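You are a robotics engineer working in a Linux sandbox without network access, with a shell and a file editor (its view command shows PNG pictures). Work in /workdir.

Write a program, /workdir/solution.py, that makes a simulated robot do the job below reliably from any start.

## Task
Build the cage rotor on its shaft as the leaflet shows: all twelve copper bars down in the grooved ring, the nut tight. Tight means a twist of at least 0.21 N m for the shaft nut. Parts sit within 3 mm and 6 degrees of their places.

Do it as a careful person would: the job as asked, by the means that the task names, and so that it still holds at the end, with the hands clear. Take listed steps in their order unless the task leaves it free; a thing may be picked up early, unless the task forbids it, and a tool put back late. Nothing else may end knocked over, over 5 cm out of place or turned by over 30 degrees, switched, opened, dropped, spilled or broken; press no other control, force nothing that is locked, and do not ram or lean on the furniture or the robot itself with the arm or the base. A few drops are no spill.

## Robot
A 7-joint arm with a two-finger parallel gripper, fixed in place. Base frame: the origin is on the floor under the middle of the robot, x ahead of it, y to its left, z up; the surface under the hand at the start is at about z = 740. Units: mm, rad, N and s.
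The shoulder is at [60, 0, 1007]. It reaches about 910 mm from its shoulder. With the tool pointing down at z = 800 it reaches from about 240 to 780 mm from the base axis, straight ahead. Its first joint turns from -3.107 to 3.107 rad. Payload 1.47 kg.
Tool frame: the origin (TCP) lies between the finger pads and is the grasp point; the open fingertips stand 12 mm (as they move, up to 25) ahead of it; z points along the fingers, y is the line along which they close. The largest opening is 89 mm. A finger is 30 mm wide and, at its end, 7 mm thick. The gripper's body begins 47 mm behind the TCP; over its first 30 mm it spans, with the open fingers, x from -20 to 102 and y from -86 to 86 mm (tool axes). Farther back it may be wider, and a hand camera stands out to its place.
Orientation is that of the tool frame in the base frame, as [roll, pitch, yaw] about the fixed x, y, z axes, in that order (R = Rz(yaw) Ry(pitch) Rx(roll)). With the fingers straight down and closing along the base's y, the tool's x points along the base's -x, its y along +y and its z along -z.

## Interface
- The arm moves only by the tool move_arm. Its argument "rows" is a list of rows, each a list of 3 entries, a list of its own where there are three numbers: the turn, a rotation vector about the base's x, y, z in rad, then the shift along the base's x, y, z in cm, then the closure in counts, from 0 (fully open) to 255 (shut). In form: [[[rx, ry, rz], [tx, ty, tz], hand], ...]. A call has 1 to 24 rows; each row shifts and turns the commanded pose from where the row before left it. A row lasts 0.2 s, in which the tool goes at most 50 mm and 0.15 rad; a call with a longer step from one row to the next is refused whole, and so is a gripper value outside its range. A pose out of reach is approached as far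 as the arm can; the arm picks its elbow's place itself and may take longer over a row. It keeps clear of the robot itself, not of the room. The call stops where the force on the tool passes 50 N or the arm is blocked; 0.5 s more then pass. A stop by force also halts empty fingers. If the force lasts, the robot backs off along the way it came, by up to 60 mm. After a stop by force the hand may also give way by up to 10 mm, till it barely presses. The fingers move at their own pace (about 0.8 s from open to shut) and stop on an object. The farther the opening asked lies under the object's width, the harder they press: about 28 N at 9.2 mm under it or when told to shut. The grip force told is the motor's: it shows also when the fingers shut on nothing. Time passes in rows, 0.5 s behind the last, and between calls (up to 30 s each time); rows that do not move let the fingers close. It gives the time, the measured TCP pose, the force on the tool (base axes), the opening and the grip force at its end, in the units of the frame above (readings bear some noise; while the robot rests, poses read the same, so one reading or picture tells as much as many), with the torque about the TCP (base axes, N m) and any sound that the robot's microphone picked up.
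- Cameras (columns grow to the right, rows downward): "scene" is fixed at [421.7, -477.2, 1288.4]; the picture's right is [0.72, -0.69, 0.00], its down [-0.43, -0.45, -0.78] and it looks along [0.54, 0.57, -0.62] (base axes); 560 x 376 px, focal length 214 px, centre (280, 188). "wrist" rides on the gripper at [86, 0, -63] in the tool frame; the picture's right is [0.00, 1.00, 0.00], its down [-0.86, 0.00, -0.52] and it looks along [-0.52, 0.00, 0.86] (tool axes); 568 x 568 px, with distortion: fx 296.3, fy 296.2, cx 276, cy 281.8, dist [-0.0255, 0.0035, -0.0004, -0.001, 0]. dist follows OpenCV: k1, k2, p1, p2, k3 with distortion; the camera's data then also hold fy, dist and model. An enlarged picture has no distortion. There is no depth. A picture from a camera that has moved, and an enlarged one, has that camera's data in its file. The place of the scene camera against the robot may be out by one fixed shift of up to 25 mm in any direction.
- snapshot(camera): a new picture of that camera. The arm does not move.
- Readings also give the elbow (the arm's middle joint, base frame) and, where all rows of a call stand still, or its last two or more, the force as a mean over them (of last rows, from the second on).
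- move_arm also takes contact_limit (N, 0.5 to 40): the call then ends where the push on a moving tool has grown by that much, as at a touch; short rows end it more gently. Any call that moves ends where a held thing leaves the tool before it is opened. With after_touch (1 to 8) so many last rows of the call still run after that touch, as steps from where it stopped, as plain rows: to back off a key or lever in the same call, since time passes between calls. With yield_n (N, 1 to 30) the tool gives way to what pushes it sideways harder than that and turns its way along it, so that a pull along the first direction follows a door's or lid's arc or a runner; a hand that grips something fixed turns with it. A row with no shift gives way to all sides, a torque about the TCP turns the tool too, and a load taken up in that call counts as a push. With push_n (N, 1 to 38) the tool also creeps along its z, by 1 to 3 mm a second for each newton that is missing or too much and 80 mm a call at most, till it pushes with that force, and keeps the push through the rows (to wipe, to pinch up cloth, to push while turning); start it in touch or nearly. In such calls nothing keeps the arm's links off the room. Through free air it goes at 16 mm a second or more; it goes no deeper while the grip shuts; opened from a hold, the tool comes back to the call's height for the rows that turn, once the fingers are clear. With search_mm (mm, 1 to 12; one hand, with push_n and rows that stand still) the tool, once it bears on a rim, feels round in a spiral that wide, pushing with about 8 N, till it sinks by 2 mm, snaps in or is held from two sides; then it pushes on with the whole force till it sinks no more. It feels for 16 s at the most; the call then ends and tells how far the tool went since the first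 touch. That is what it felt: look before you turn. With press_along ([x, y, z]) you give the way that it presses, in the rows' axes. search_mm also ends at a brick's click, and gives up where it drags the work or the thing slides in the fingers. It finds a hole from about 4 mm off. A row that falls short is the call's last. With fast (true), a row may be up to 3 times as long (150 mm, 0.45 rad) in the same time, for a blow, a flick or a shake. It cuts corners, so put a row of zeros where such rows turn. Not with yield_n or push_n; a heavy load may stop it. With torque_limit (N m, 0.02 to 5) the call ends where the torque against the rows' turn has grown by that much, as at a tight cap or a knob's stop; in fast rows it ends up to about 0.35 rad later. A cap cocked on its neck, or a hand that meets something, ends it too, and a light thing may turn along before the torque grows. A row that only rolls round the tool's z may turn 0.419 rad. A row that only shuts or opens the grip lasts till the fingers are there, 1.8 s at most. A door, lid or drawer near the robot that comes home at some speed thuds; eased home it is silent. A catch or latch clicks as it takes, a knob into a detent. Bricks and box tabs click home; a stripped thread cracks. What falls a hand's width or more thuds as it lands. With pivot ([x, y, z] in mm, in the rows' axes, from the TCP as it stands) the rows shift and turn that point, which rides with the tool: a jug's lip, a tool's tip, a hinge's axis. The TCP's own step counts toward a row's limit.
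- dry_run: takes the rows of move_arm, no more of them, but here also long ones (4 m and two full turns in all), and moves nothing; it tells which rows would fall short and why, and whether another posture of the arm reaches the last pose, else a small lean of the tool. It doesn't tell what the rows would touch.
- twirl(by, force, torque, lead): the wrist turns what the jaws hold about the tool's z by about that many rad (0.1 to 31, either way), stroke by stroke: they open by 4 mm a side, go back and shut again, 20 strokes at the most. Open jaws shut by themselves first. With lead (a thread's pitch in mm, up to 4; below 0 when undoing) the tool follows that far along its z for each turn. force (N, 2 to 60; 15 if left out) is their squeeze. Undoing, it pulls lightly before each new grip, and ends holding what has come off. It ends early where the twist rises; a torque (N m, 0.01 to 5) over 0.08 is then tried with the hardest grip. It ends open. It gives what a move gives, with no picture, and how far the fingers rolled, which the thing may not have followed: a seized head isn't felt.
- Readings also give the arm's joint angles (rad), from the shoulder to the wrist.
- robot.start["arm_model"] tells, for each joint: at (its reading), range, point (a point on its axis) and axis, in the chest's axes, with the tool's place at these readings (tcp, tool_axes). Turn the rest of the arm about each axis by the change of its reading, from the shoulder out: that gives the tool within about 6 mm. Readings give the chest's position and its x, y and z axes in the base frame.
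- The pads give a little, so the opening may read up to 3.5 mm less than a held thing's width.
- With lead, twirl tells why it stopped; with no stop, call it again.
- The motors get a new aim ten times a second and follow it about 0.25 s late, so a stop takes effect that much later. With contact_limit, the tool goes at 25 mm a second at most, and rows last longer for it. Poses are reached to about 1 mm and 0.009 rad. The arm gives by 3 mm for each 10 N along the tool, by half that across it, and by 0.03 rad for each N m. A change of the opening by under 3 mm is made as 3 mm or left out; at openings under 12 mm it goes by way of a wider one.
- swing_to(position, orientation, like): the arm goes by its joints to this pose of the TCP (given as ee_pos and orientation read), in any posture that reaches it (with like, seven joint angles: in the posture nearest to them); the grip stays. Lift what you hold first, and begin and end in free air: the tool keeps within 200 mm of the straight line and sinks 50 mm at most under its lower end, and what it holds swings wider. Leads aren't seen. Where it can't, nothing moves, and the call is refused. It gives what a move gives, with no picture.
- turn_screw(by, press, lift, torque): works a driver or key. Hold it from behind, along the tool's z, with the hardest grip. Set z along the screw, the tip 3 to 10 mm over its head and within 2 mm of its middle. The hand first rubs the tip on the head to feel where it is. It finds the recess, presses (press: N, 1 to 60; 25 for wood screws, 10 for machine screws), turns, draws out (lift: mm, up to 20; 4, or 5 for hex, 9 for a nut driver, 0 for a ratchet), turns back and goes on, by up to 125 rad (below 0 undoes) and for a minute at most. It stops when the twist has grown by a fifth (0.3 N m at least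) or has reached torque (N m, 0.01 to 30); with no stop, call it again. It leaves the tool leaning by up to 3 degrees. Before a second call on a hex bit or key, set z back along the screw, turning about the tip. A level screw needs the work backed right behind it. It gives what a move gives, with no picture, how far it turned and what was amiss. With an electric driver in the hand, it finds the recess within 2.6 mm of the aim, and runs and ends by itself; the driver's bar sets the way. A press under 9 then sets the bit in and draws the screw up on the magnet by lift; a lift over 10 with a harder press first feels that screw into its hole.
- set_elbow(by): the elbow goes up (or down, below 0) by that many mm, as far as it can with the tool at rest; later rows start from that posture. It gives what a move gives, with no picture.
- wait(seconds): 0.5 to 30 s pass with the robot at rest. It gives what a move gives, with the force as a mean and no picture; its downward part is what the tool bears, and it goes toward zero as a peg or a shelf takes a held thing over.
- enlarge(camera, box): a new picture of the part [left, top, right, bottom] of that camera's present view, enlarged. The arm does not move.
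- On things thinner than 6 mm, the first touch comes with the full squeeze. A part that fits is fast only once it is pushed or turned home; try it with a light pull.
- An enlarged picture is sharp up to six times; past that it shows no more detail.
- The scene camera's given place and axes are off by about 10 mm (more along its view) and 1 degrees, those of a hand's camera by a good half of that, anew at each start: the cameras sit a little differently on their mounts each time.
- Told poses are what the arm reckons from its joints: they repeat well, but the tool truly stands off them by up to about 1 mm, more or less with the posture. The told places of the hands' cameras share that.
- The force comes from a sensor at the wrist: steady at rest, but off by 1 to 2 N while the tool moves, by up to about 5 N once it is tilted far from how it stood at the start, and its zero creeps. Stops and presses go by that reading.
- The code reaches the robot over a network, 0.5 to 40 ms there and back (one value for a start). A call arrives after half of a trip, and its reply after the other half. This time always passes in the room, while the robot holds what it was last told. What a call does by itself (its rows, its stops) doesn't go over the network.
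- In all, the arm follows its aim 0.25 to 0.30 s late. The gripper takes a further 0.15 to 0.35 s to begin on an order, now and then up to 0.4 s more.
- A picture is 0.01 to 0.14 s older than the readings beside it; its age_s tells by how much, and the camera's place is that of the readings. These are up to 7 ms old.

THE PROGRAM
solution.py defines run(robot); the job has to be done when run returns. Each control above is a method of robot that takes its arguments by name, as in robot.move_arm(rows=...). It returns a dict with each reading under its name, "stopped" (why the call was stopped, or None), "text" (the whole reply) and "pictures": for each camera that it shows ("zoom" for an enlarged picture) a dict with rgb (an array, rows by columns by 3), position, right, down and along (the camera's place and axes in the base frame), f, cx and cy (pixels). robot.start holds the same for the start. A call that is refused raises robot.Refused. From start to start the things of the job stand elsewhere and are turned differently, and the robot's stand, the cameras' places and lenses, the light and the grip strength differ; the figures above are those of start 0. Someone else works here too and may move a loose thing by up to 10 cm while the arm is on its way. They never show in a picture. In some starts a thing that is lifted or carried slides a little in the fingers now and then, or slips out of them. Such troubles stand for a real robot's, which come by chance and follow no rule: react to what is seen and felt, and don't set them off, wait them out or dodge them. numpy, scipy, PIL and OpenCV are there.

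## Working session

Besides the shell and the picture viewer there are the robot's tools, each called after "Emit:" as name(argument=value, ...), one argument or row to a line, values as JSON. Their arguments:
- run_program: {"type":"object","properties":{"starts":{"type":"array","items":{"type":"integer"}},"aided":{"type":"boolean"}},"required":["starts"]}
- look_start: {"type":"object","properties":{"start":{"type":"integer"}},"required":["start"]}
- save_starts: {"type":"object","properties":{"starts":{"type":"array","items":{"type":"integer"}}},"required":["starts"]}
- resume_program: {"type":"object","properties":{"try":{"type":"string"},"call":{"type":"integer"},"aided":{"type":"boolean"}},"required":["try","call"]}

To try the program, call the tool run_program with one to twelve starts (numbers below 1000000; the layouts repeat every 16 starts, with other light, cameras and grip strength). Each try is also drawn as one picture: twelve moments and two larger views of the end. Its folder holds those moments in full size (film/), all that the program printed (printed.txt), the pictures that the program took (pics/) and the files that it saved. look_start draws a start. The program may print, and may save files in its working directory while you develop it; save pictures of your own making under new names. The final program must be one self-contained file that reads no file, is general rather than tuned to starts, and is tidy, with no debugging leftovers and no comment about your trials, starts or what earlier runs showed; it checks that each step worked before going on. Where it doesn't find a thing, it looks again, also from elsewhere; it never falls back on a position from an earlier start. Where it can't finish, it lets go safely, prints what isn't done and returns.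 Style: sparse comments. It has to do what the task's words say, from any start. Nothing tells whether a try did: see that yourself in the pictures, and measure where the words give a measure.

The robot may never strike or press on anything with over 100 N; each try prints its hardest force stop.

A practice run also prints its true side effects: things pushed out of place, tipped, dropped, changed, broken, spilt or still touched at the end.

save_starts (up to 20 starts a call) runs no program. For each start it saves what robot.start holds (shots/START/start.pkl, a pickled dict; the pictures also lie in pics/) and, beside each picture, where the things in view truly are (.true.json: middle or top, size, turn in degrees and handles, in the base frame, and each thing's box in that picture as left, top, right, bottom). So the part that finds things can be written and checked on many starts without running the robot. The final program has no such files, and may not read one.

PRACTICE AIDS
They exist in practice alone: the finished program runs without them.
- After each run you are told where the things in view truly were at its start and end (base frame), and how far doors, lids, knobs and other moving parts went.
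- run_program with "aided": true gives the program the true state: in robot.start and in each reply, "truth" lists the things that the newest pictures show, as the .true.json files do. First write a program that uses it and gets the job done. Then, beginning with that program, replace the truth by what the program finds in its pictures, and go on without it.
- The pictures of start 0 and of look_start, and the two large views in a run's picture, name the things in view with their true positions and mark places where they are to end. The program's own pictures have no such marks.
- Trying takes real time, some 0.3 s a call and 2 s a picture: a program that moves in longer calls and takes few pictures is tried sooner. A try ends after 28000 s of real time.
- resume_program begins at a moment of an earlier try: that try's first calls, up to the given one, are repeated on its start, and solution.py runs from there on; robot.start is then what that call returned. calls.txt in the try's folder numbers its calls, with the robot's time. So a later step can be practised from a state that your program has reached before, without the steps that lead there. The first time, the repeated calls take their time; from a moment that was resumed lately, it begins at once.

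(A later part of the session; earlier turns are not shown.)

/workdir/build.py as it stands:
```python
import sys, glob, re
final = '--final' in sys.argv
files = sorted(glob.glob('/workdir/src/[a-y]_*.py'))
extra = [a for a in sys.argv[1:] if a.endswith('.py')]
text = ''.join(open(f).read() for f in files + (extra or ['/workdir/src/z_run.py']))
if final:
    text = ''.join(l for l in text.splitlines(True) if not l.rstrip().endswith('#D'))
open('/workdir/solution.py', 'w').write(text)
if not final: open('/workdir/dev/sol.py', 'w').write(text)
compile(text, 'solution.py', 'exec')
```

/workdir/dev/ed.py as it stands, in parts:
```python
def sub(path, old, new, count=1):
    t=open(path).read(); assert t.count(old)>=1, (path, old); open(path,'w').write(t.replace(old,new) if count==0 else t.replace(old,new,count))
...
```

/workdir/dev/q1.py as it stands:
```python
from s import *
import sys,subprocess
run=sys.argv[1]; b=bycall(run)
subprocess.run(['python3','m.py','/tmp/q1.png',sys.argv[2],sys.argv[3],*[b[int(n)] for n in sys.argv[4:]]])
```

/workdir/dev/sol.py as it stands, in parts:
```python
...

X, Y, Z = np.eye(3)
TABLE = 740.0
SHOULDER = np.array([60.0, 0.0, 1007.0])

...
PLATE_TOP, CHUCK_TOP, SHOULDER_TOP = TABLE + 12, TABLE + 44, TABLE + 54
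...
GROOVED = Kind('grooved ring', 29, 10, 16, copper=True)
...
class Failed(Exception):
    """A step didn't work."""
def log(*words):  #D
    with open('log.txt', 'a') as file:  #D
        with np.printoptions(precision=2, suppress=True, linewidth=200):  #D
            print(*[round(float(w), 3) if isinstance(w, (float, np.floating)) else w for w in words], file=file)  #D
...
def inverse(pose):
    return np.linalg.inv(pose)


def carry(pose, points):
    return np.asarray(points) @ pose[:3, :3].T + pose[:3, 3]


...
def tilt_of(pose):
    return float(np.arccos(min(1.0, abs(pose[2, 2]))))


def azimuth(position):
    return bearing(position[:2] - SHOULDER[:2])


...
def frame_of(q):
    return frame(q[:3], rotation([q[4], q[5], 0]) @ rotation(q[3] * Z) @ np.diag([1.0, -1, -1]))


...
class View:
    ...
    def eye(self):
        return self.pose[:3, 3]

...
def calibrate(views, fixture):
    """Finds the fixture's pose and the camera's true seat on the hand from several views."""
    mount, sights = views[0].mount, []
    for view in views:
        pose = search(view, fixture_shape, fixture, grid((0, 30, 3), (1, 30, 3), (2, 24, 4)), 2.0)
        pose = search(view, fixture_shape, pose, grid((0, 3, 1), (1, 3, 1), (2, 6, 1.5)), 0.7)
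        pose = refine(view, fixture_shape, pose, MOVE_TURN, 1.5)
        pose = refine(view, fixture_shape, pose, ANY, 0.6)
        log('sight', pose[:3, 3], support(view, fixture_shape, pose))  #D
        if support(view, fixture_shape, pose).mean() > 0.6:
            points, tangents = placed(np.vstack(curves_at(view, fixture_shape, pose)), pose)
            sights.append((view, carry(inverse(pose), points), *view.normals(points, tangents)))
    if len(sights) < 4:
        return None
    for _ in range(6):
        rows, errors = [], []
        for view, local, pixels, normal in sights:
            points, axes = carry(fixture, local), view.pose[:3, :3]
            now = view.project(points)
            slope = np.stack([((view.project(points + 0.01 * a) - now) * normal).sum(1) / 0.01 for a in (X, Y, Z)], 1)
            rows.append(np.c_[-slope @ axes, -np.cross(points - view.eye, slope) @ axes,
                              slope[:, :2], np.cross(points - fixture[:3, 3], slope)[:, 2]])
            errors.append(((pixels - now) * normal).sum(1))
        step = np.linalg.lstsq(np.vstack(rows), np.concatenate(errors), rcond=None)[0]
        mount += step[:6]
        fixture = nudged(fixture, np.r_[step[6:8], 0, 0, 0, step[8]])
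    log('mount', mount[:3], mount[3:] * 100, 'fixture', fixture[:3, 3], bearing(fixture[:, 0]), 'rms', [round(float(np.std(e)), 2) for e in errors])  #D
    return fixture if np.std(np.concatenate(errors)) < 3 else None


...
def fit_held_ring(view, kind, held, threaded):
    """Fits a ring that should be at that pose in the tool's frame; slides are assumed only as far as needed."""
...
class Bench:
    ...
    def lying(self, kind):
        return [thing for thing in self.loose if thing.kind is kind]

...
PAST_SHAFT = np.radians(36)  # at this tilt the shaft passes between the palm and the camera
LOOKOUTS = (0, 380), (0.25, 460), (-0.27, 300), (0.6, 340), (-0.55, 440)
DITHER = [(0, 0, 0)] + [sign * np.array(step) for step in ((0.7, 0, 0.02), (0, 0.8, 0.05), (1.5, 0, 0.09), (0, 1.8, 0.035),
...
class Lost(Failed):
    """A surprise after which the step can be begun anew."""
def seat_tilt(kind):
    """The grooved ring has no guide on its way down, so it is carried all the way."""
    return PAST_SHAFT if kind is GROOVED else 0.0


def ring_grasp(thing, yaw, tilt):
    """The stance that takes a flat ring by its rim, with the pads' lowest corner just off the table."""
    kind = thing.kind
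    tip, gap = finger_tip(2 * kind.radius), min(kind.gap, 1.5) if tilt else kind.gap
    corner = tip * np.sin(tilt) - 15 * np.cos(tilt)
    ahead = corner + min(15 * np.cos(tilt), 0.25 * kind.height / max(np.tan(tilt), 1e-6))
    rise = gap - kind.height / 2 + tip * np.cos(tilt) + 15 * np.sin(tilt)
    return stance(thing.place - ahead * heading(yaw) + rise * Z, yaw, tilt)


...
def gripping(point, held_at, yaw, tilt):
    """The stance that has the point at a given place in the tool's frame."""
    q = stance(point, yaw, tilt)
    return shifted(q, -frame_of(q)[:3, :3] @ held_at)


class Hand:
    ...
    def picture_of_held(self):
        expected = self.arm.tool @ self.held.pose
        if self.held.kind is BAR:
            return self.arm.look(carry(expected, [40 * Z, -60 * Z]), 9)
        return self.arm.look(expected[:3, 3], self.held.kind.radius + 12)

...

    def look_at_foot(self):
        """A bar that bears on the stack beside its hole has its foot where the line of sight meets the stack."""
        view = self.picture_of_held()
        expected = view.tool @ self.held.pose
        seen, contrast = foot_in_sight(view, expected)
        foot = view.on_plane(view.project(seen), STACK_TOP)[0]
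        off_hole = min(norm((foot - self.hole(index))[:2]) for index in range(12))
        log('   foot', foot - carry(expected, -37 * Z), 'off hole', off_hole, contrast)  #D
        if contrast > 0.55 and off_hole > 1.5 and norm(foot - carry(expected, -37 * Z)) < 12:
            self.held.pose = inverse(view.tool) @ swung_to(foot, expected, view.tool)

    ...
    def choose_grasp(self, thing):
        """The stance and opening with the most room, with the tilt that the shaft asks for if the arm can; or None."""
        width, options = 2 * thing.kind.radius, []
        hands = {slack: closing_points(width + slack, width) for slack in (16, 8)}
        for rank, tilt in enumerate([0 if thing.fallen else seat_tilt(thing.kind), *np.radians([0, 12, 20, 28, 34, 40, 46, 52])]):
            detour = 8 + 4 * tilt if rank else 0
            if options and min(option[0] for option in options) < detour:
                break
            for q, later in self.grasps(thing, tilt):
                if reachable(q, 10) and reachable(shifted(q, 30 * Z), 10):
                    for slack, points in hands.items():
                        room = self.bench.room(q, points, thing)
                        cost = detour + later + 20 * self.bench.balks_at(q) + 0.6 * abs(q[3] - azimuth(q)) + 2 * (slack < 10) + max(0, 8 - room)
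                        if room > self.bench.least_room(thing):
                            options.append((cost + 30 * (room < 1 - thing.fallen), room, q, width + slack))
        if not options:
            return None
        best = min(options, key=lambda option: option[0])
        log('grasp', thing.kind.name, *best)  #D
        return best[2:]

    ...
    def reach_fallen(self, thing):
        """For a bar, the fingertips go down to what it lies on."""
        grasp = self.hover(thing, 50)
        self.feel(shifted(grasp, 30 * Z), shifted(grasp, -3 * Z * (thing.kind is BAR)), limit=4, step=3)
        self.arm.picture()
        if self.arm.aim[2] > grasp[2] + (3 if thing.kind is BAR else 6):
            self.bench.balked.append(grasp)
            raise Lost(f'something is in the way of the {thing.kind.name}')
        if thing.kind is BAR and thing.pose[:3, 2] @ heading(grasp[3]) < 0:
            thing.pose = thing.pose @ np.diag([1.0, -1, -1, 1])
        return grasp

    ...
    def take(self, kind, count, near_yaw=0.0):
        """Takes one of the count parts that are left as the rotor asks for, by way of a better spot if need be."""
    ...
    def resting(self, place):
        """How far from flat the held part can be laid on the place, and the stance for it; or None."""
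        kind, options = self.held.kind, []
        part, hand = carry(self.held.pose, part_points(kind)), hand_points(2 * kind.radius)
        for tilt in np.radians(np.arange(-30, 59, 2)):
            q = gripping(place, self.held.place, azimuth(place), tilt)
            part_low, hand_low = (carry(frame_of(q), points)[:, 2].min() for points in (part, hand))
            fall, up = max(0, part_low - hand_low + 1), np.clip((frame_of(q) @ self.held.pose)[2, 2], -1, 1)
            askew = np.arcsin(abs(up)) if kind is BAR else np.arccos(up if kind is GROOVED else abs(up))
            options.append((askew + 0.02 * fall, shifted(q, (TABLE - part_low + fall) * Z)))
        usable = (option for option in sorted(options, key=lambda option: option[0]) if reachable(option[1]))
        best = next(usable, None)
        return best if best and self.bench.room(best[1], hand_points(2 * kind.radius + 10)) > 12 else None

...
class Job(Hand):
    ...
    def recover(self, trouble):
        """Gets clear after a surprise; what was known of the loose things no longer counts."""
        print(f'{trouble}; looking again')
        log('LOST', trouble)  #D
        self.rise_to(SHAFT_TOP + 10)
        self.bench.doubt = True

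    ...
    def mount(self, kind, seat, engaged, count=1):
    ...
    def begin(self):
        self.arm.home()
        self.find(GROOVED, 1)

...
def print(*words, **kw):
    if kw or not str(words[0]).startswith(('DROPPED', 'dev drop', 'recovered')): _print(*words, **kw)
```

View /tmp/q1.png

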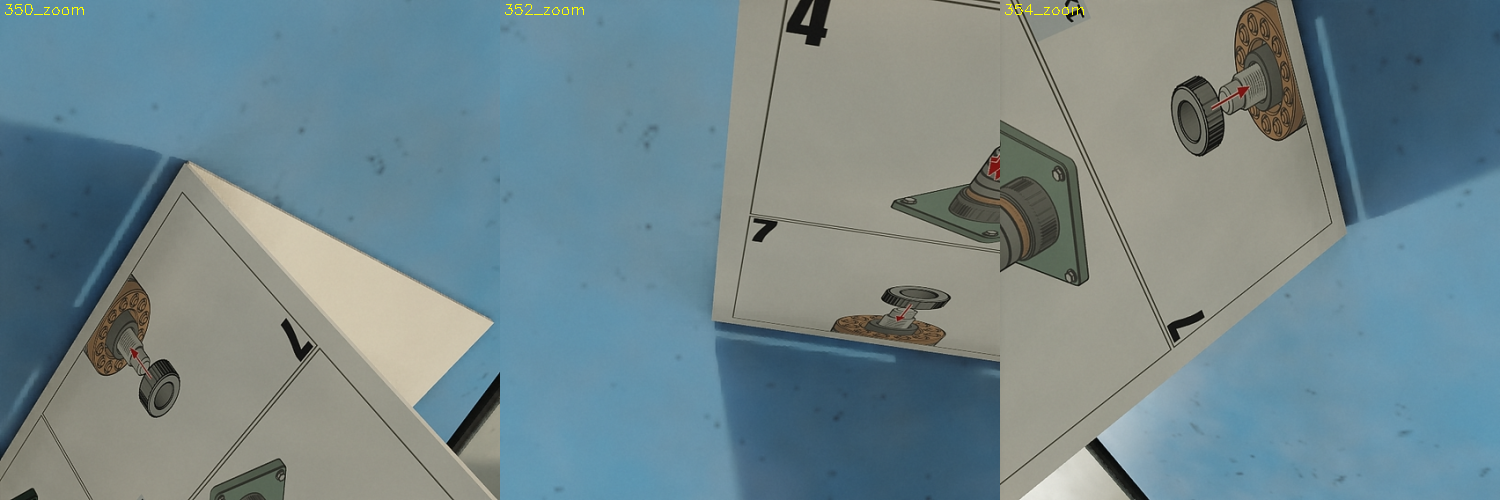

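View /workdir/runs/023_start7/film.png

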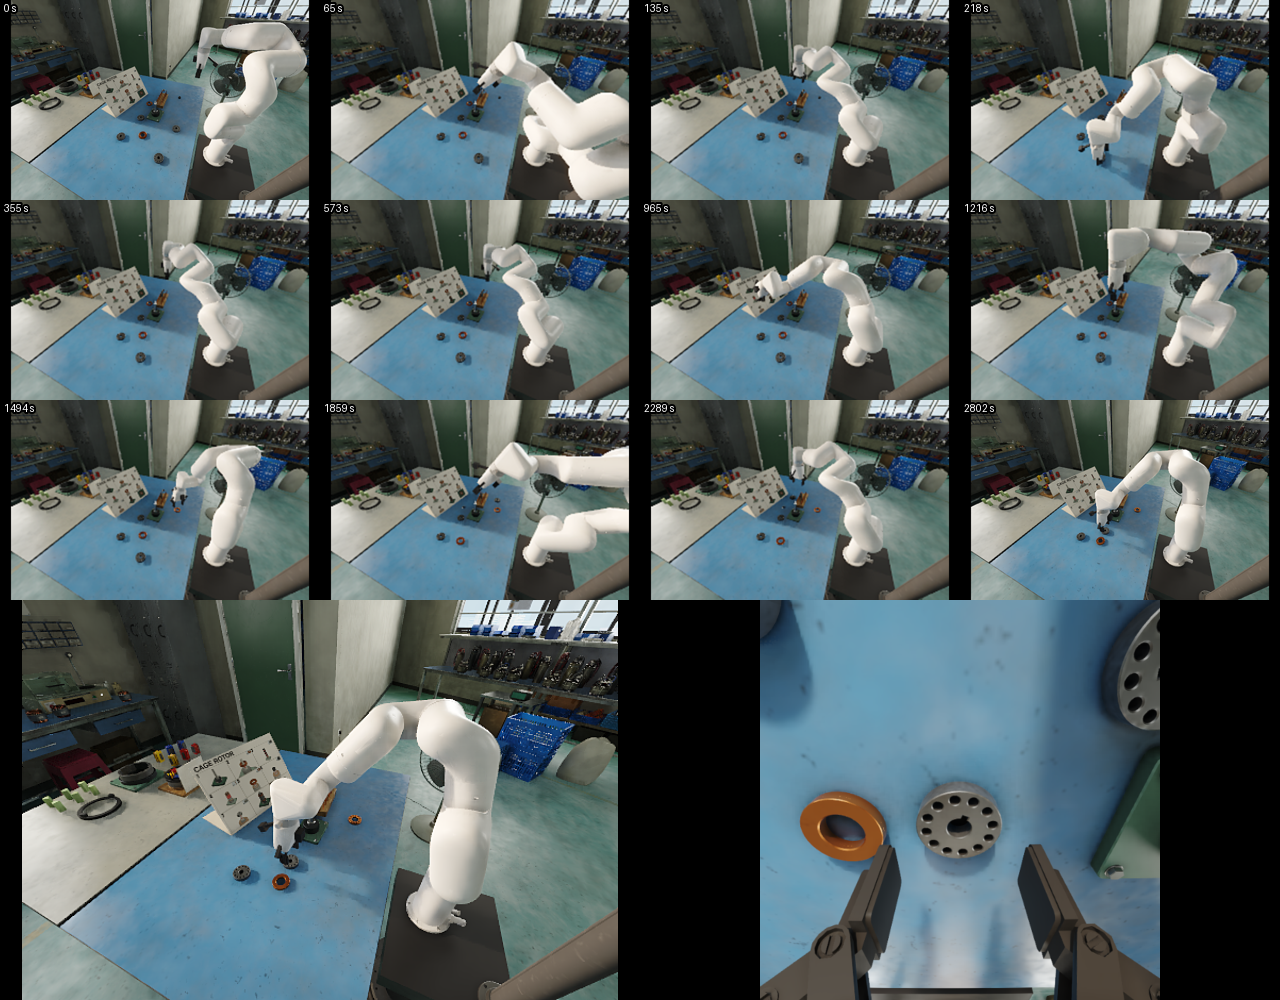

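```bash
cd /workdir/dev && grep -n "pic" ../runs/023_start7/log.txt | sed -n '/#134/,+40p' | awk '{print $2}' | tr '\n' ' '; python3 q1.py 023_start7 3 480 134 135 136 276 277 278; cat ../src/e_room.py
```

```text
#134 #135 #136 #138 #139 #140 #142 #143 #144 #146 #151 #153 #156 #158 #160 #162 #163 #164 #166 #167 #168 #170 #171 #172 #174 #176 #178 #183 #185 #187 #192 #194 #196 #198 #199 #200 #202 #203 #204 #206 #207 #1342 #1344 #1346 #1349 #1351 #1353 #1355 #1356 #1357 #1359 #1360 #1361 #1363 #1364 #1365 #1367 #1370 #1377 #1378 #1379 #1381 #1382 #1383 #1385 #1386 #1387 #1389 #1394 #1396 #1399 #1402 #1403 #1404 #1406 #1407 #1408 #1410 #1411 #1412 #1414 #1416 # ---------------------------------------------------------------- room for the hand

def block(*spans, step=10):
    axes = [np.linspace(low, high, int((high - low) / step) + 2) for low, high in spans]
    return np.stack(np.meshgrid(*axes), axis=-1).reshape(-1, 3)


def finger_points(opening):
    """Points that fill each finger, in the tool's frame."""
    half, tip = opening / 2, finger_tip(opening)
    finger = np.vstack([block((-15, 15), (half, half + 7), (tip - 14, tip)),
                        block((-15, 15), (half, half + 13), (tip - 32, tip - 14)),
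                        block((-17, 17), (half, half + 24), (tip - 48, tip - 32)),
                        block((-19, 19), (half, 58 + 0.65 * half), (-65, tip - 55))])
    return [finger, finger * [1, -1, 1]]


def hand_points(opening):
    body = [block((-20, 20), (-50, 50), (-55, -47)), block((-35, 35), (-52, 52), (-95, -80)),
            block((-62, -30), (-22, 22), (-95, -77)), block((35, 70), (-15, 15), (-95, -85)),
            block((70, 102), (-22, 22), (-85, -47)), block((-62, 50), (-55, 55), (-150, -145))]
    return np.vstack(finger_points(opening) + body)


def closing_points(opening, width):
    """The open hand, and the room that its pads sweep as they shut on that width."""
    swept = block((-15, 15), (width / 2 + 1, opening / 2), (finger_tip(width) - 1, finger_tip(width)), step=4)
    return np.vstack([hand_points(opening), swept, swept * [1, -1, 1]])


def fingers_in(view):
    """The part of the picture that the fingers cover."""
    mask = np.zeros(view.rgb.shape[:2], np.uint8)
    for finger in finger_points(view.opening):
        pixels = view.project(carry(view.tool, finger[finger[:, 2] > -50] * [1.2, 1, 1] + 3 * Z))
        cv2.fillConvexPoly(mask, cv2.convexHull(pixels.astype(np.int32)), 1)
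    return cv2.dilate(mask, np.ones((15, 15))) > 0


def part_points(kind):
    heights = np.linspace(-kind.height / 2, kind.height / 2, int(kind.height / 10) + 2)
    return np.vstack([circle(r, z, count=int(r / 1.5) + 3)[:, :3] for z in heights for r in (kind.radius, kind.bore / 2)])


def outside(side, top):
    return np.where((side > 0) & (top > 0), np.hypot(side, top), np.maximum(side, top))


def from_post(points, middle, radius, top):
    return outside(np.linalg.norm(points[..., :2] - middle[:2], axis=-1) - radius, points[..., 2] - top)


def from_box(points, pose, half, top):
    local = np.abs(carry(inverse(pose), points)[..., :2]) - half
    return outside(outside(local[..., 0], local[..., 1]), points[..., 2] - top)


def from_thing(points, thing):
    local = carry(inverse(thing.pose), points)
    return outside(np.hypot(local[..., 0], local[..., 1]) - thing.kind.radius, abs(local[..., 2]) - thing.kind.height / 2)


class Bench:
    """What is known to stand on the table."""

    def __init__(self):
        self.fixture = self.rack = self.leaflet = None
        self.bare = self.outline = None
        self.rotor_top = CHUCK_TOP
        self.loose = []
        self.stock = set()
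        self.refuted = []
        self.balked = []
        self.doubt = False

    @property
    def shaft(self):
        return self.fixture[:3, 3] * [1, 1, 0]

    def rack_hole(self, index):
        return carry(self.rack, RACK_HOLES[index])

    def lying(self, kind):
        return [thing for thing in self.loose if thing.kind is kind]

    def count(self, kind):
        return len(self.lying(kind)) + len(self.stock) * (kind is BAR)

    def unrefuted(self, kind, place):
        """Whether no close look has yet missed such a part at that place."""
        return all(other is not kind or norm((place - there)[:2]) > 6 for other, there in self.refuted)

    def balks_at(self, q):
        """How many grasps like this one have failed."""
        return sum(norm((q - other) * LEVERS) < 12 for other in self.balked)

    def balks_near(self, place, reach):
        return sum(norm((place - other[:3])[:2]) < reach for other in self.balked)

    def least_room(self, thing):
        """The room that a grasp needs; a tight one is risked only for a fallen part, and only at first."""
        if not thing.fallen:
            return 0.0
        return 4.5 if thing.kind is BAR and self.stock else min(4.5, 3 * self.balks_near(thing.place, 40) - 1.5)

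    def map_table(self, views):
        self.bare = bare_table(views)
        known = [] if self.outline is None else self.outline.points[self.outline.vertices]
        self.outline = ConvexHull([*known, *carry(self.fixture, BOLTS)[:, :2], *SPOTS[self.bare, :2]])

    def is_free(self, place, radius):
        """Whether the table was seen bare round the place, which lies near the fixture."""
        offset = place[:2] - self.shaft[:2]
        return offset[0] > -200 and abs(offset[1]) < 400 and self.bare[np.linalg.norm(SPOTS - place, axis=2) < radius].all()

    def headroom(self, points):
        """How far the points have to be raised to clear the shaft and the rotor."""
        radii = np.linalg.norm((points - self.shaft)[:, :2], axis=1)
        floor = np.select([radii < 8.5, radii < 10, radii < 31], [SHAFT_TOP + 3, THREAD_TOP + 1, self.rotor_top + 2], CHUCK_TOP)
        return (floor - points[:, 2]).max()

    def from_leaflet(self, points):
        local = carry(inverse(self.leaflet), points)
        return outside(0.3 * local[..., 2] - 0.95 * local[..., 0], np.maximum(abs(local[..., 1]) - 215, local[..., 2] - 320))

    def from_rotor(self, points):
        posts = (8.5, SHAFT_TOP), (33, CHUCK_TOP), (29, self.rotor_top)
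        return np.min([from_post(points, self.shaft, radius, top) for radius, top in posts], axis=0)

    def behind_rotor(self, place, eye):
        return self.from_rotor(np.linspace(place, eye, 120)).min() < 0

    def from_parts(self, points, but=None):
        gaps = [from_post(points, bolt, 8, PLATE_TOP + 6) for bolt in carry(self.fixture, BOLTS)]
        gaps += [from_thing(points, thing) for thing in self.loose if thing is not but]
        gaps += [from_post(points, self.rack_hole(i), 3, TABLE + 80) for i in self.stock if i != but]
        return np.min(gaps, axis=0)

    def distance(self, points, but=None):
        """The least distance from the points to anything but the table and the thing or rack hole named."""
        gaps = [self.from_rotor(points)]
        if self.leaflet is not None:
            gaps.append(self.from_leaflet(points))
        low = points[points[..., 2] < TABLE + 130]
        if len(low):
            gaps += [self.from_parts(low, but), from_box(low, self.fixture, (55, 65), PLATE_TOP)]
            if self.rack is not None:
                gaps.append(from_box(low, self.rack, RACK_HALF, RACK_TOP))
        return min(gap.min() for gap in gaps)

    def explains(self, eye, spots):
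        """For spots on the table, whether the line of sight to them meets a known thing or passes the table's edge."""
        heights = np.r_[np.arange(2, 82, 4), np.arange(85, 152, 6)]
        rays = spots[:, None] + (eye - spots)[:, None] * (heights / (eye[2] - TABLE))[:, None]
        gaps = np.minimum(self.from_rotor(rays).min(1) - 1, self.from_parts(rays[:, :20]).min(1))
        gaps = np.minimum(gaps, -(np.c_[spots[:, :2], np.ones(len(spots))] @ self.outline.equations.T).max(1) - 6)
        return (gaps if self.leaflet is None else np.minimum(gaps, self.from_leaflet(spots))) < 3

    def room(self, q, points, but=None):
        return self.distance(carry(frame_of(q), points), but)

    def route(self, start, goal, points):
        """The lowest way from one stance to another that keeps the points clear."""
        ends = [min(18, self.room(q, points)) - 1 for q in (start, goal)]
        hang = max(q[2] - carry(frame_of(q), points)[:, 2].min() for q in (start, goal))
        options = []
        for height in np.arange(TABLE + 88 + hang, 1200, 20):
            over = [np.r_[q[:2], max(q[2], height), q[3:]] for q in (start, goal)]
            way = [start, *(pulled_in(q) for q in stepped([start, *over, goal], 45, 0.145)[:-1]), goal]
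            spare = []
            for q in stepped(way, 15, 0.1):
                away = [norm((q - end)[:2]) for end in (start, goal)]
                spare.append(self.room(q, points) - min(27, *np.add(ends, 0.5 * np.array(away))))
            options.append((min(spare, default=0), -height, way[1:]))
            if options[-1][0] >= 0:
                break
        return max(options, key=lambda option: option[0] + 0.01 * option[1], default=(0, 0, [goal]))[2]
```

View /tmp/q1.png

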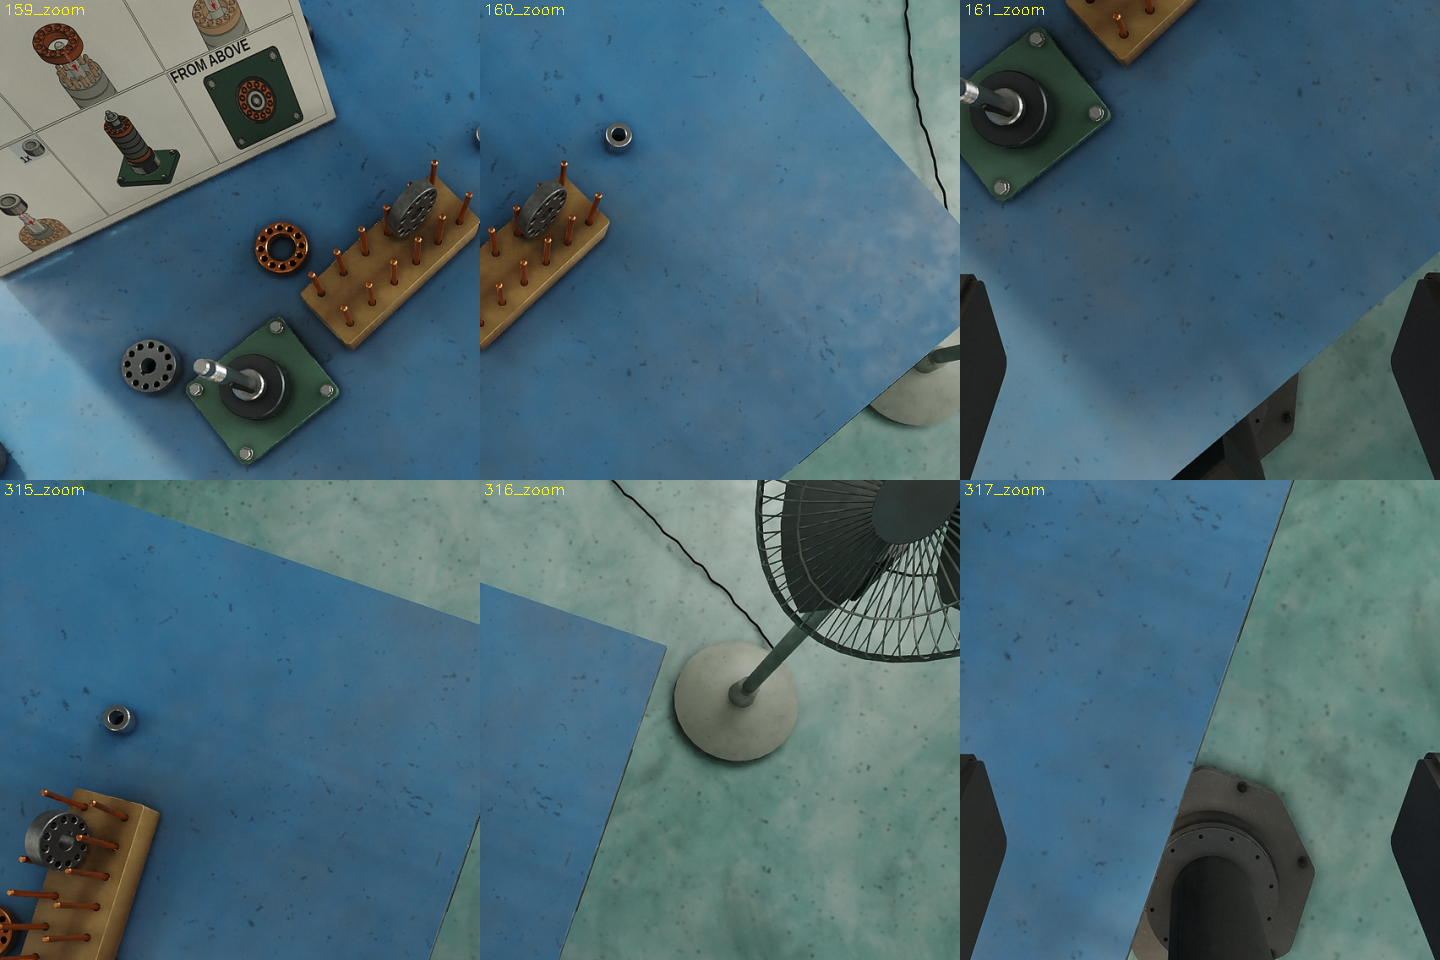

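```bash
cd /workdir && cat dev/ed.py && cat src/d_arm.py && grep -h "in hand grooved" runs/01[67]_start*/log.txt | awk '{print $5}' | sort -n | head -5 | tr '\n' ' '
```

```text
def sub(path, old, new, count=1):
    t=open(path).read(); assert t.count(old)>=1, (path, old); open(path,'w').write(t.replace(old,new) if count==0 else t.replace(old,new,count))
def cut(path, start, end, new):
    t=open(path).read(); a=t.index(start); b=t.index(end,a); open(path,'w').write(t[:a]+new+t[b:])
C,A,R,F,G=('/workdir/src/'+n+'.py' for n in ('c_find','d_arm','e_room','f_job','g_build'))
H,V='/workdir/src/a_head.py','/workdir/src/b_view.py'
# ---------------------------------------------------------------- arm

OPEN = 88.8
LEVERS = np.array([1, 1, 1, 50, 50, 50])
HOME, HOME_JOINTS = stance([430, 0, 1100], 0), np.array([0, -0.36, 0, 2.02, 0, 1.48, 0])


def finger_tip(opening):
    """How far the fingertips stand ahead of the TCP; the fingers swing on 55 mm links."""
    return np.sqrt(55.0 ** 2 - (opening / 2 - 8.9) ** 2) - 30.0


def closure_for(opening):
    return int(np.clip(round((OPEN - opening) / 0.35), 0, 255))


def spare_reach(q):
    """How far the wrist is from the arm's full stretch."""
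    along = frame_of(q)[:3, 2]
    flange = q[:3] - 247 * along - SHOULDER
    axial = flange @ along
    return 650 - np.hypot(norm(flange - axial * along) - 76, axial)


def spare_roll(q):
    return 2.85 - 0.6 * norm(q[4:]) - abs(q[3] - azimuth(q))


def reachable(q, spare=8.0):
    flange = carry(frame_of(q), -247 * Z)
    return spare_reach(q) >= spare and spare_roll(q) >= 0 and norm((flange - SHOULDER)[:2]) > 210 + 70 * norm(q[4:]) ** 2


def pulled_in(q):
    while spare_reach(q) < 8 and norm(q[:2] - SHOULDER[:2]) > 250:
        q = shifted(q, -3 * heading(azimuth(q)))
    return q


def stepped(corners, step, turn):
    """The stances after the first along the corners, at most a step and a turn apart."""
    way = []
    for a, b in zip(corners, corners[1:]):
        count = int(np.ceil(max(norm((b - a)[:3]) / step, (abs(b[3] - a[3]) + norm((b - a)[4:])) / turn) - 1e-6))
        way += [a + (b - a) * (i + 1) / count for i in range(count)]
    return way


class Arm:
    def __init__(self, robot):
        self.robot = robot
        self.closure = 0
        self.mount = np.zeros(6)
        self.lens = robot.start['pictures']['wrist']
        self.model = robot.start['arm_model']
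        self.camera = inverse(self.tool_at(self.model['at'])) @ told_frame(self.lens)
        self.calls = 0  #D
        self.settle(robot.start)

    def settle(self, reply):
        """Takes the measured pose as the aim, as after any call that ended on its own."""
        self.reply = reply
        joints = reply['joint angles']
        self.aim = stance_of(self.tool, azimuth(self.tool[:3, 3]) - joints[6])

    @property
    def tool(self):
        return frame(self.reply['ee_pos'], Rotation.from_euler('xyz', self.reply['orientation']).as_matrix())

    @property
    def opening(self):
        return self.reply['opening']

    @property
    def force(self):
        return np.array(self.reply['force'])

    def move(self, *goals, step=45.0, turn=0.145, rest=0, **options):
        """Goes through the stances; tells whether the last one was reached."""
        path = [self.aim, *stepped([self.aim, *goals], step, turn)]
        path += path[-1:] * (rest if len(path) > 1 else max(rest, 1))
        for first in range(0, len(path) - 1, 24):
            piece = path[first:first + 25]
            frames = [frame_of(q) for q in piece]
            rows = [[turn_of(b[:3, :3] @ a[:3, :3].T).tolist(), ((b - a)[:3, 3] / 10).tolist(), self.closure]
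                    for a, b in zip(frames, frames[1:])]
            self.reply, self.aim = self.robot.move_arm(rows=rows, **options), piece[-1]
            error = inverse(frames[-1]) @ self.tool
            self.calls += 1  #D
            log(f"  #{self.calls} t{self.reply['time']:.0f} mv", self.aim, 'err', self.tool[:3, 3] - self.aim[:3], 'J', np.array(self.reply['joint angles']).round(1), 'F', self.force, 'op', self.opening, self.reply['finger_force'], *[l[:130] for l in self.reply['text'].split('\n') if l.split(':')[0] not in ('time', 'ee_pos', 'orientation', 'force', 'moment', 'opening', 'finger_force', 'joint angles', 'elbow', 'chest position', 'chest axes', 'mean force') and not l.startswith('joints allow')])  #D
            if self.reply['stopped'] or norm(error[:3, 3]) > 8 or norm(turn_of(error[:3, :3])) > 0.06:
                self.settle(self.reply)
                if "row's line" in (self.reply['stopped'] or ''):
                    self.aim = min(stepped(piece, 0.1, 0.002) + piece[:1], key=lambda q: norm((q - self.aim) * LEVERS))
                return False
        return True

    def grip(self, opening):
        self.closure = closure_for(opening)
        self.move(rest=1)

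    @property
    def wound_up(self):
        """Whether the upper arm or the forearm has drifted far round its own axis."""
        joints = self.reply['joint angles']
        return abs(joints[2]) > 0.8 or abs(joints[4]) > 1.2

    def tool_at(self, joints):
        model, pose = self.model, frame(SHOULDER[2] * Z)
        for point, axis, turn in zip(model['point'], model['axis'], np.subtract(joints, model['at'])):
            pose = pose @ frame(point, rotation(np.multiply(axis, turn))) @ inverse(frame(point))
        return pose @ frame(model['tcp'], np.transpose(model['tool_axes']))

    def swing(self, joints):
        pose = self.tool_at(joints)
        angles = Rotation.from_matrix(pose[:3, :3]).as_euler('xyz')
        self.calls += 1  #D
        self.settle(self.robot.swing_to(position=pose[:3, 3].tolist(), orientation=angles.tolist(), like=joints.tolist()))
        log(f'  #{self.calls} swing', self.aim, self.reply['joint angles'])  #D

    def home(self):
        try:
            self.swing(HOME_JOINTS)
        except self.robot.Refused:
            for joints in np.linspace(self.reply['joint angles'], HOME_JOINTS, 7)[1:]:
                self.swing(joints)

    def picture(self, box=(0.4, 0.4, 0.6, 0.6)):
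        """An undistorted part of the hand camera's view; its data also tell exactly where the tool stands."""
        rows, columns = self.lens['rgb'].shape[:2]
        box = np.round(np.multiply(box, [columns, rows, columns, rows])).astype(int).tolist()
        view = View(self.robot.enlarge(camera='wrist', box=box)['pictures']['zoom'], self.mount)
        view.tool, view.opening = view.told @ inverse(self.camera), self.opening
        drift = stance_of(view.tool, self.aim[3]) - self.aim  #D
        self.aim = stance_of(view.tool, self.aim[3])
        self.calls += 1  #D
        view.number = self.calls  #D
        log(f'  #{self.calls} pic drift', drift * [1, 1, 1, 100, 100, 100])  #D
        return view

    def look(self, points, margin):
        """A picture that takes in the points, with a margin round each."""
        camera = mounted(self.tool @ self.camera, self.mount)
        seen = carry(inverse(camera), np.reshape(points, (-1, 3)))
        depth = np.maximum(seen[:, 2:], 30)
        size = np.array(self.lens['rgb'].shape[1::-1])
        middle = (seen[:, :2] / depth * self.lens['f'] + [self.lens['cx'], self.lens['cy']]) / size
        extra = margin * np.linalg.norm(seen, axis=1, keepdims=True) / depth ** 2 * self.lens['f'] / size
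        low, high = (middle - extra).min(0), (middle + extra).max(0)
        half = np.clip((high - low).max() / 2, 1 / 12, 0.5)
        centre = np.clip((low + high) / 2, half, 1 - half)
        return self.picture(np.r_[centre - half, centre + half])


0.847 0.852 0.861 0.861 0.892 
```

```bash
cd /workdir && cp -r src dev/src_1900 && python3 - <<'E'
import sys; sys.path.insert(0,'dev')
from ed import *
sub(H,"X, Y, Z = np.eye(3)\n","X, Y, Z = np.eye(3)\nTURNED_OVER = np.diag([1.0, -1, -1, 1])\n")
sub(F,"thing.pose = thing.pose @ np.diag([1.0, -1, -1, 1])","thing.pose = thing.pose @ TURNED_OVER")
sub(F,'''def ring_grasp(thing, yaw, tilt):''','''def first_tilt(thing):
    """A grooved ring that has fallen flat may lie upside down; from a steep grasp the hand can stand it up."""
    if not thing.fallen:
        return seat_tilt(thing.kind)
    return GRASP_TILTS[-1] if thing.kind is GROOVED and tilt_of(thing.pose) < 0.1 else 0.0


def ring_grasp(thing, yaw, tilt):''')
sub(F,"LOOKOUTS = ","GRASP_TILTS = np.radians([0, 12, 20, 28, 34, 40, 46, 52])\nLOOKOUTS = ")
sub(F,"enumerate([0 if thing.fallen else seat_tilt(thing.kind), *np.radians([0, 12, 20, 28, 34, 40, 46, 52])])","enumerate([first_tilt(thing), *GRASP_TILTS])")
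sub(F,'''    def look_at_foot(self):''','''    def look_for_groove(self):
        """Sees on which face of the held ring the groove is."""
        view, pose = self.picture_of_held(), self.held.pose
        if carry(inverse(view.tool @ pose), view.eye)[2] < 0:
            pose = pose @ TURNED_OVER
        log('groove', fit_held_ring(view, GROOVED, pose, False).score, pose[:3, 2])  #D
        self.held.pose = pose if fit_held_ring(view, GROOVED, pose, False).score > 0.55 else pose @ TURNED_OVER

    def look_at_foot(self):''')
sub(F,'''                return None
            self.set_down()
        raise Failed(f'the {kind.name} cannot''','''                return None
            if kind is GROOVED and thing.fallen:
                self.look_for_groove()
            self.set_down()
        raise Failed(f'the {kind.name} cannot''')
sub(F,'''        for tilt in np.radians(np.arange(-30, 59, 2)):
            q = gripping(place, self.held.place, azimuth(place), tilt)''','''        for turn, tilt in itertools.product((0, 1.5, -1.5), np.radians(np.arange(-48, 59, 2))):
            q = gripping(place, self.held.place, azimuth(place) + turn, tilt)''')
sub(F,"options.append((askew + 0.02 * fall, shifted","options.append((askew + 0.02 * fall + 0.08 * abs(turn), shifted")
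E
cat > dev/t10.py <<'E'
def run(robot):
    job = Job(robot)
    job.begin()
    ring = job.bench.lying(GROOVED)[0]
    ring.fallen = True
    plain = job.look_for_groove
    def fooled():
        plain(); job.held.pose = job.held.pose @ TURNED_OVER; fooled.up = (frame_of(job.arm.aim) @ job.held.pose)[2, 2]
    job.look_for_groove = fooled
    plain_set, count = job.set_down, [0]
    def set_down():
        plain_set(); count[0] += 1; raise Lost('dev')
    job.set_down = set_down
    for _ in range(6):
        try:
            job.take(GROOVED, 1); log('TOOK PLAIN'); break
        except Lost as trouble:
            job.recover(trouble)
            if 'not where' in str(trouble): break
    log('NOW FOR REAL')
    del job.look_for_groove, job.set_down
    try:
        job.mount(GROOVED, CHUCK_TOP, SHOULDER_TOP - 4); print('mounted')
    except Failed as trouble:
        print('failed', trouble)
E
python3 build.py && python3 build.py dev/t10.py
```

```text
(no output)
```

Emit:
run_program(
  starts=[7,2,9,12],
  aided=true,
)

```text
start 7: the program ran to its end; ended at 135 s after 86 calls; force stops 0; side effects: none; picture: runs/024_start7/film.png
truly, at the start (base frame, mm): grooved end ring middle [527.0, 38.0, 745.0], turned -99.0 degrees; lamination pack middle [621.0, -102.0, 747.0], turned -163.0 degrees; lamination pack middle [362.0, 144.0, 747.0], turned -116.0 degrees; lamination pack middle [659.0, 106.0, 747.0], turned -152.0 degrees; lamination pack middle [326.0, -105.0, 747.0], turned 23.0 degrees; copper bar middle [517.0, -298.0, 783.0], turned -85.0 degrees; copper bar middle [520.0, -330.0, 783.0], turned -85.0 degrees; copper bar middle [523.0, -362.0, 783.0], turned -85.0 degrees; copper bar middle [526.0, -394.0, 783.0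], turned -85.0 degrees; copper bar middle [528.0, -426.0, 783.0], turned -85.0 degrees; copper bar middle [531.0, -458.0, 783.0], turned -85.0 degrees; copper bar middle [561.0, -295.0, 783.0], turned -85.0 degrees; copper bar middle [564.0, -326.0, 783.0], turned -85.0 degrees; copper bar middle [567.0, -358.0, 783.0], turned -85.0 degrees; copper bar middle [569.0, -390.0, 783.0], turned -85.0 degrees; copper bar middle [572.0, -422.0, 783.0], turned -85.0 degrees
truly, at the end (base frame, mm): grooved end ring middle [525.0, -180.0, 789.0], turned -96.0 degrees; lamination pack middle [621.0, -102.0, 747.0], turned -163.0 degrees; lamination pack middle [362.0, 144.0, 747.0], turned -116.0 degrees; lamination pack middle [659.0, 106.0, 747.0], turned -152.0 degrees; lamination pack middle [326.0, -105.0, 747.0], turned 23.0 degrees; copper bar middle [517.0, -298.0, 783.0], turned -85.0 degrees; copper bar middle [520.0, -330.0, 783.0], turned -85.0 degrees; copper bar middle [523.0, -362.0, 783.0], turned -85.0 degrees; copper bar middle [526.0, -394.0, 783.0], turned -85.0 degrees; copper bar middle [561.0, -295.0, 783.0], turned -85.0 degrees; copper bar middle [564.0, -326.0, 783.0], turned -85.0 degrees; copper bar middle [567.0, -358.0, 783.0], turned -85.0 degrees; copper bar middle [569.0, -390.0, 783.0], turned -85.0 degrees; drilled end ring middle [639.0, -294.0, 745.0], turned -3.0 degrees; bar holder middle [546.0, -376.0, 755.0], turned -85.0 degrees; leaflet middle [861.0, -252.0, 873.0], turned -102.0 degrees
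dev; looking again
mounted

start 2: the program ran to its end; ended at 139 s after 85 calls; force stops 0; side effects: none; picture: runs/024_start2/film.png
truly, at the start (base frame, mm): grooved end ring middle [746.0, 156.0, 745.0], turned 16.0 degrees; lamination pack middle [733.0, -69.0, 747.0], turned 97.0 degrees; lamination pack middle [547.0, 320.0, 747.0], turned 122.0 degrees; lamination pack middle [680.0, 36.0, 747.0], turned 13.0 degrees; lamination pack middle [800.0, 279.0, 747.0], turned -119.0 degrees; copper bar middle [590.0, -165.0, 783.0], turned -100.0 degrees; copper bar middle [584.0, -196.0, 783.0], turned -100.0 degrees; copper bar middle [578.0, -228.0, 783.0], turned -100.0 degrees; copper bar middle [572.0, -259.0, 783.0], turned -100.0 degrees; copper bar middle [567.0, -291.0, 783.0], turned -100.0 degrees; copper bar middle [561.0, -322.0, 783.0], turned -100.0 degrees; copper bar middle [633.0, -173.0, 783.0], turned -100.0 degrees; copper bar middle [627.0, -204.0, 783.0], turned -100.0 degrees; copper bar middle [622.0, -236.0, 783.0], turned -100.0 degrees; copper bar middle [616.0, -267.0, 783.0], turned -100.0 degrees; copper bar middle [610.0, -299.0, 783.0], turned -100.0 degrees
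truly, at the end (base frame, mm): grooved end ring middle [575.0, -80.0, 789.0], turned 7.0 degrees; lamination pack middle [733.0, -69.0, 747.0], turned 97.0 degrees; lamination pack middle [547.0, 320.0, 747.0], turned 122.0 degrees; lamination pack middle [680.0, 36.0, 747.0], turned 13.0 degrees; copper bar middle [590.0, -165.0, 783.0], turned -100.0 degrees; copper bar middle [584.0, -196.0, 783.0], turned -100.0 degrees; copper bar middle [578.0, -228.0, 783.0], turned -100.0 degrees; copper bar middle [572.0, -259.0, 783.0], turned -100.0 degrees; copper bar middle [567.0, -291.0, 783.0], turned -100.0 degrees; copper bar middle [561.0, -322.0, 783.0], turned -100.0 degrees; copper bar middle [633.0, -173.0, 783.0], turned -100.0 degrees; copper bar middle [627.0, -204.0, 783.0], turned -100.0 degrees; copper bar middle [622.0, -236.0, 783.0], turned -100.0 degrees; copper bar middle [616.0, -267.0, 783.0], turned -100.0 degrees; copper bar middle [610.0, -299.0, 783.0], turned -100.0 degrees; drilled end ring middle [444.0, -90.0, 745.0], turned 99.0 degrees
dev; looking again
mounted

start 9: the program ran to its end; ended at 128 s after 79 calls; force stops 0; side effects: none; picture: runs/024_start9/film.png
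truly, at the start (base frame, mm): grooved end ring middle [485.0, 180.0, 745.0], turned 156.0 degrees; lamination pack middle [611.0, 20.0, 747.0], turned -63.0 degrees; lamination pack middle [314.0, 42.0, 747.0], turned -135.0 degrees; lamination pack middle [346.0, -81.0, 747.0], turned 110.0 degrees; lamination pack middle [627.0, 112.0, 747.0], turned -9.0 degrees; copper bar middle [556.0, -169.0, 783.0], turned -120.0 degrees; copper bar middle [540.0, -196.0, 783.0], turned -120.0 degrees; copper bar middle [524.0, -224.0, 783.0], turned -120.0 degrees; copper bar middle [508.0, -252.0, 783.0], turned -120.0 degrees; copper bar middle [492.0, -280.0, 783.0], turned -120.0 degrees; copper bar middle [476.0, -307.0, 783.0], turned -120.0 degrees; copper bar middle [594.0, -191.0, 783.0], turned -120.0 degrees; copper bar middle [578.0, -218.0, 783.0], turned -120.0 degrees; copper bar middle [562.0, -246.0, 783.0], turned -120.0 degrees; copper bar middle [546.0, -274.0, 783.0], turned -120.0 degrees; copper bar middle [530.0, -302.0, 783.0], turned -120.0 degrees
truly, at the end (base frame, mm): grooved end ring middle [525.0, -81.0, 789.0], turned 119.0 degrees; lamination pack middle [611.0, 20.0, 747.0], turned -63.0 degrees; lamination pack middle [314.0, 42.0, 747.0], turned -135.0 degrees; lamination pack middle [346.0, -81.0, 747.0], turned 110.0 degrees; lamination pack middle [627.0, 112.0, 747.0], turned -9.0 degrees; copper bar middle [556.0, -169.0, 783.0], turned -120.0 degrees; copper bar middle [540.0, -196.0, 783.0], turned -120.0 degrees; copper bar middle [524.0, -224.0, 783.0], turned -120.0 degrees; copper bar middle [508.0, -252.0, 783.0], turned -120.0 degrees; copper bar middle [492.0, -280.0, 783.0], turned -120.0 degrees; copper bar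 middle [476.0, -307.0, 783.0], turned -120.0 degrees; copper bar middle [594.0, -191.0, 783.0], turned -120.0 degrees; copper bar middle [578.0, -218.0, 783.0], turned -120.0 degrees; copper bar middle [562.0, -246.0, 783.0], turned -120.0 degrees; copper bar middle [546.0, -274.0, 783.0], turned -120.0 degrees; copper bar middle [530.0, -302.0, 783.0], turned -120.0 degrees
the grooved ring has left the hand; looking again
mounted

start 12: the program ran to its end; ended at 142 s after 88 calls; force stops 0; side effects: none; picture: runs/024_start12/film.png
truly, at the start (base frame, mm): grooved end ring middle [427.0, -212.0, 745.0], turned 159.0 degrees; lamination pack middle [673.0, -229.0, 747.0], turned -101.0 degrees; lamination pack middle [435.0, 52.0, 747.0], turned 148.0 degrees; lamination pack middle [523.0, -11.0, 747.0], turned 4.0 degrees; lamination pack middle [634.0, 206.0, 747.0], turned 91.0 degrees; copper bar middle [541.0, -321.0, 783.0], turned -104.0 degrees; copper bar middle [533.0, -352.0, 783.0], turned -104.0 degrees; copper bar middle [526.0, -383.0, 783.0], turned -104.0 degrees; copper bar middle [518.0, -414.0, 783.0], turned -104.0 degrees; copper bar middle [511.0, -445.0, 783.0], turned -104.0 degrees; copper bar middle [503.0, -476.0, 783.0], turned -104.0 degrees; copper bar middle [584.0, -331.0, 783.0], turned -104.0 degrees; copper bar middle [576.0, -363.0, 783.0], turned -104.0 degrees; copper bar middle [568.0, -394.0, 783.0], turned -104.0 degrees; copper bar middle [561.0, -425.0, 783.0], turned -104.0 degrees; copper bar middle [553.0, -456.0, 783.0], turned -104.0 degrees
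truly, at the end (base frame, mm): grooved end ring middle [575.0, -180.0, 789.0], turned -167.0 degrees; lamination pack middle [673.0, -229.0, 747.0], turned -101.0 degrees; lamination pack middle [435.0, 52.0, 747.0], turned 148.0 degrees; lamination pack middle [523.0, -11.0, 747.0], turned 4.0 degrees; copper bar middle [541.0, -321.0, 783.0], turned -104.0 degrees; copper bar middle [533.0, -352.0, 783.0], turned -104.0 degrees; copper bar middle [526.0, -383.0, 783.0], turned -104.0 degrees; copper bar middle [584.0, -331.0, 783.0], turned -104.0 degrees; copper bar middle [576.0, -363.0, 783.0], turned -104.0 degrees; copper bar middle [568.0, -394.0, 783.0], turned -104.0 degrees; drilled end ring middle [702.0, -131.0, 745.0], turned 56.0 degrees; shaft nut middle [680.0, -318.0, 746.0], turned 137.0 degrees; bar holder middle [543.0, -404.0, 755.0], turned -104.0 degrees; leaflet middle [897.0, -226.0, 873.0], turned -98.0 degrees
dev; looking again
mounted
```

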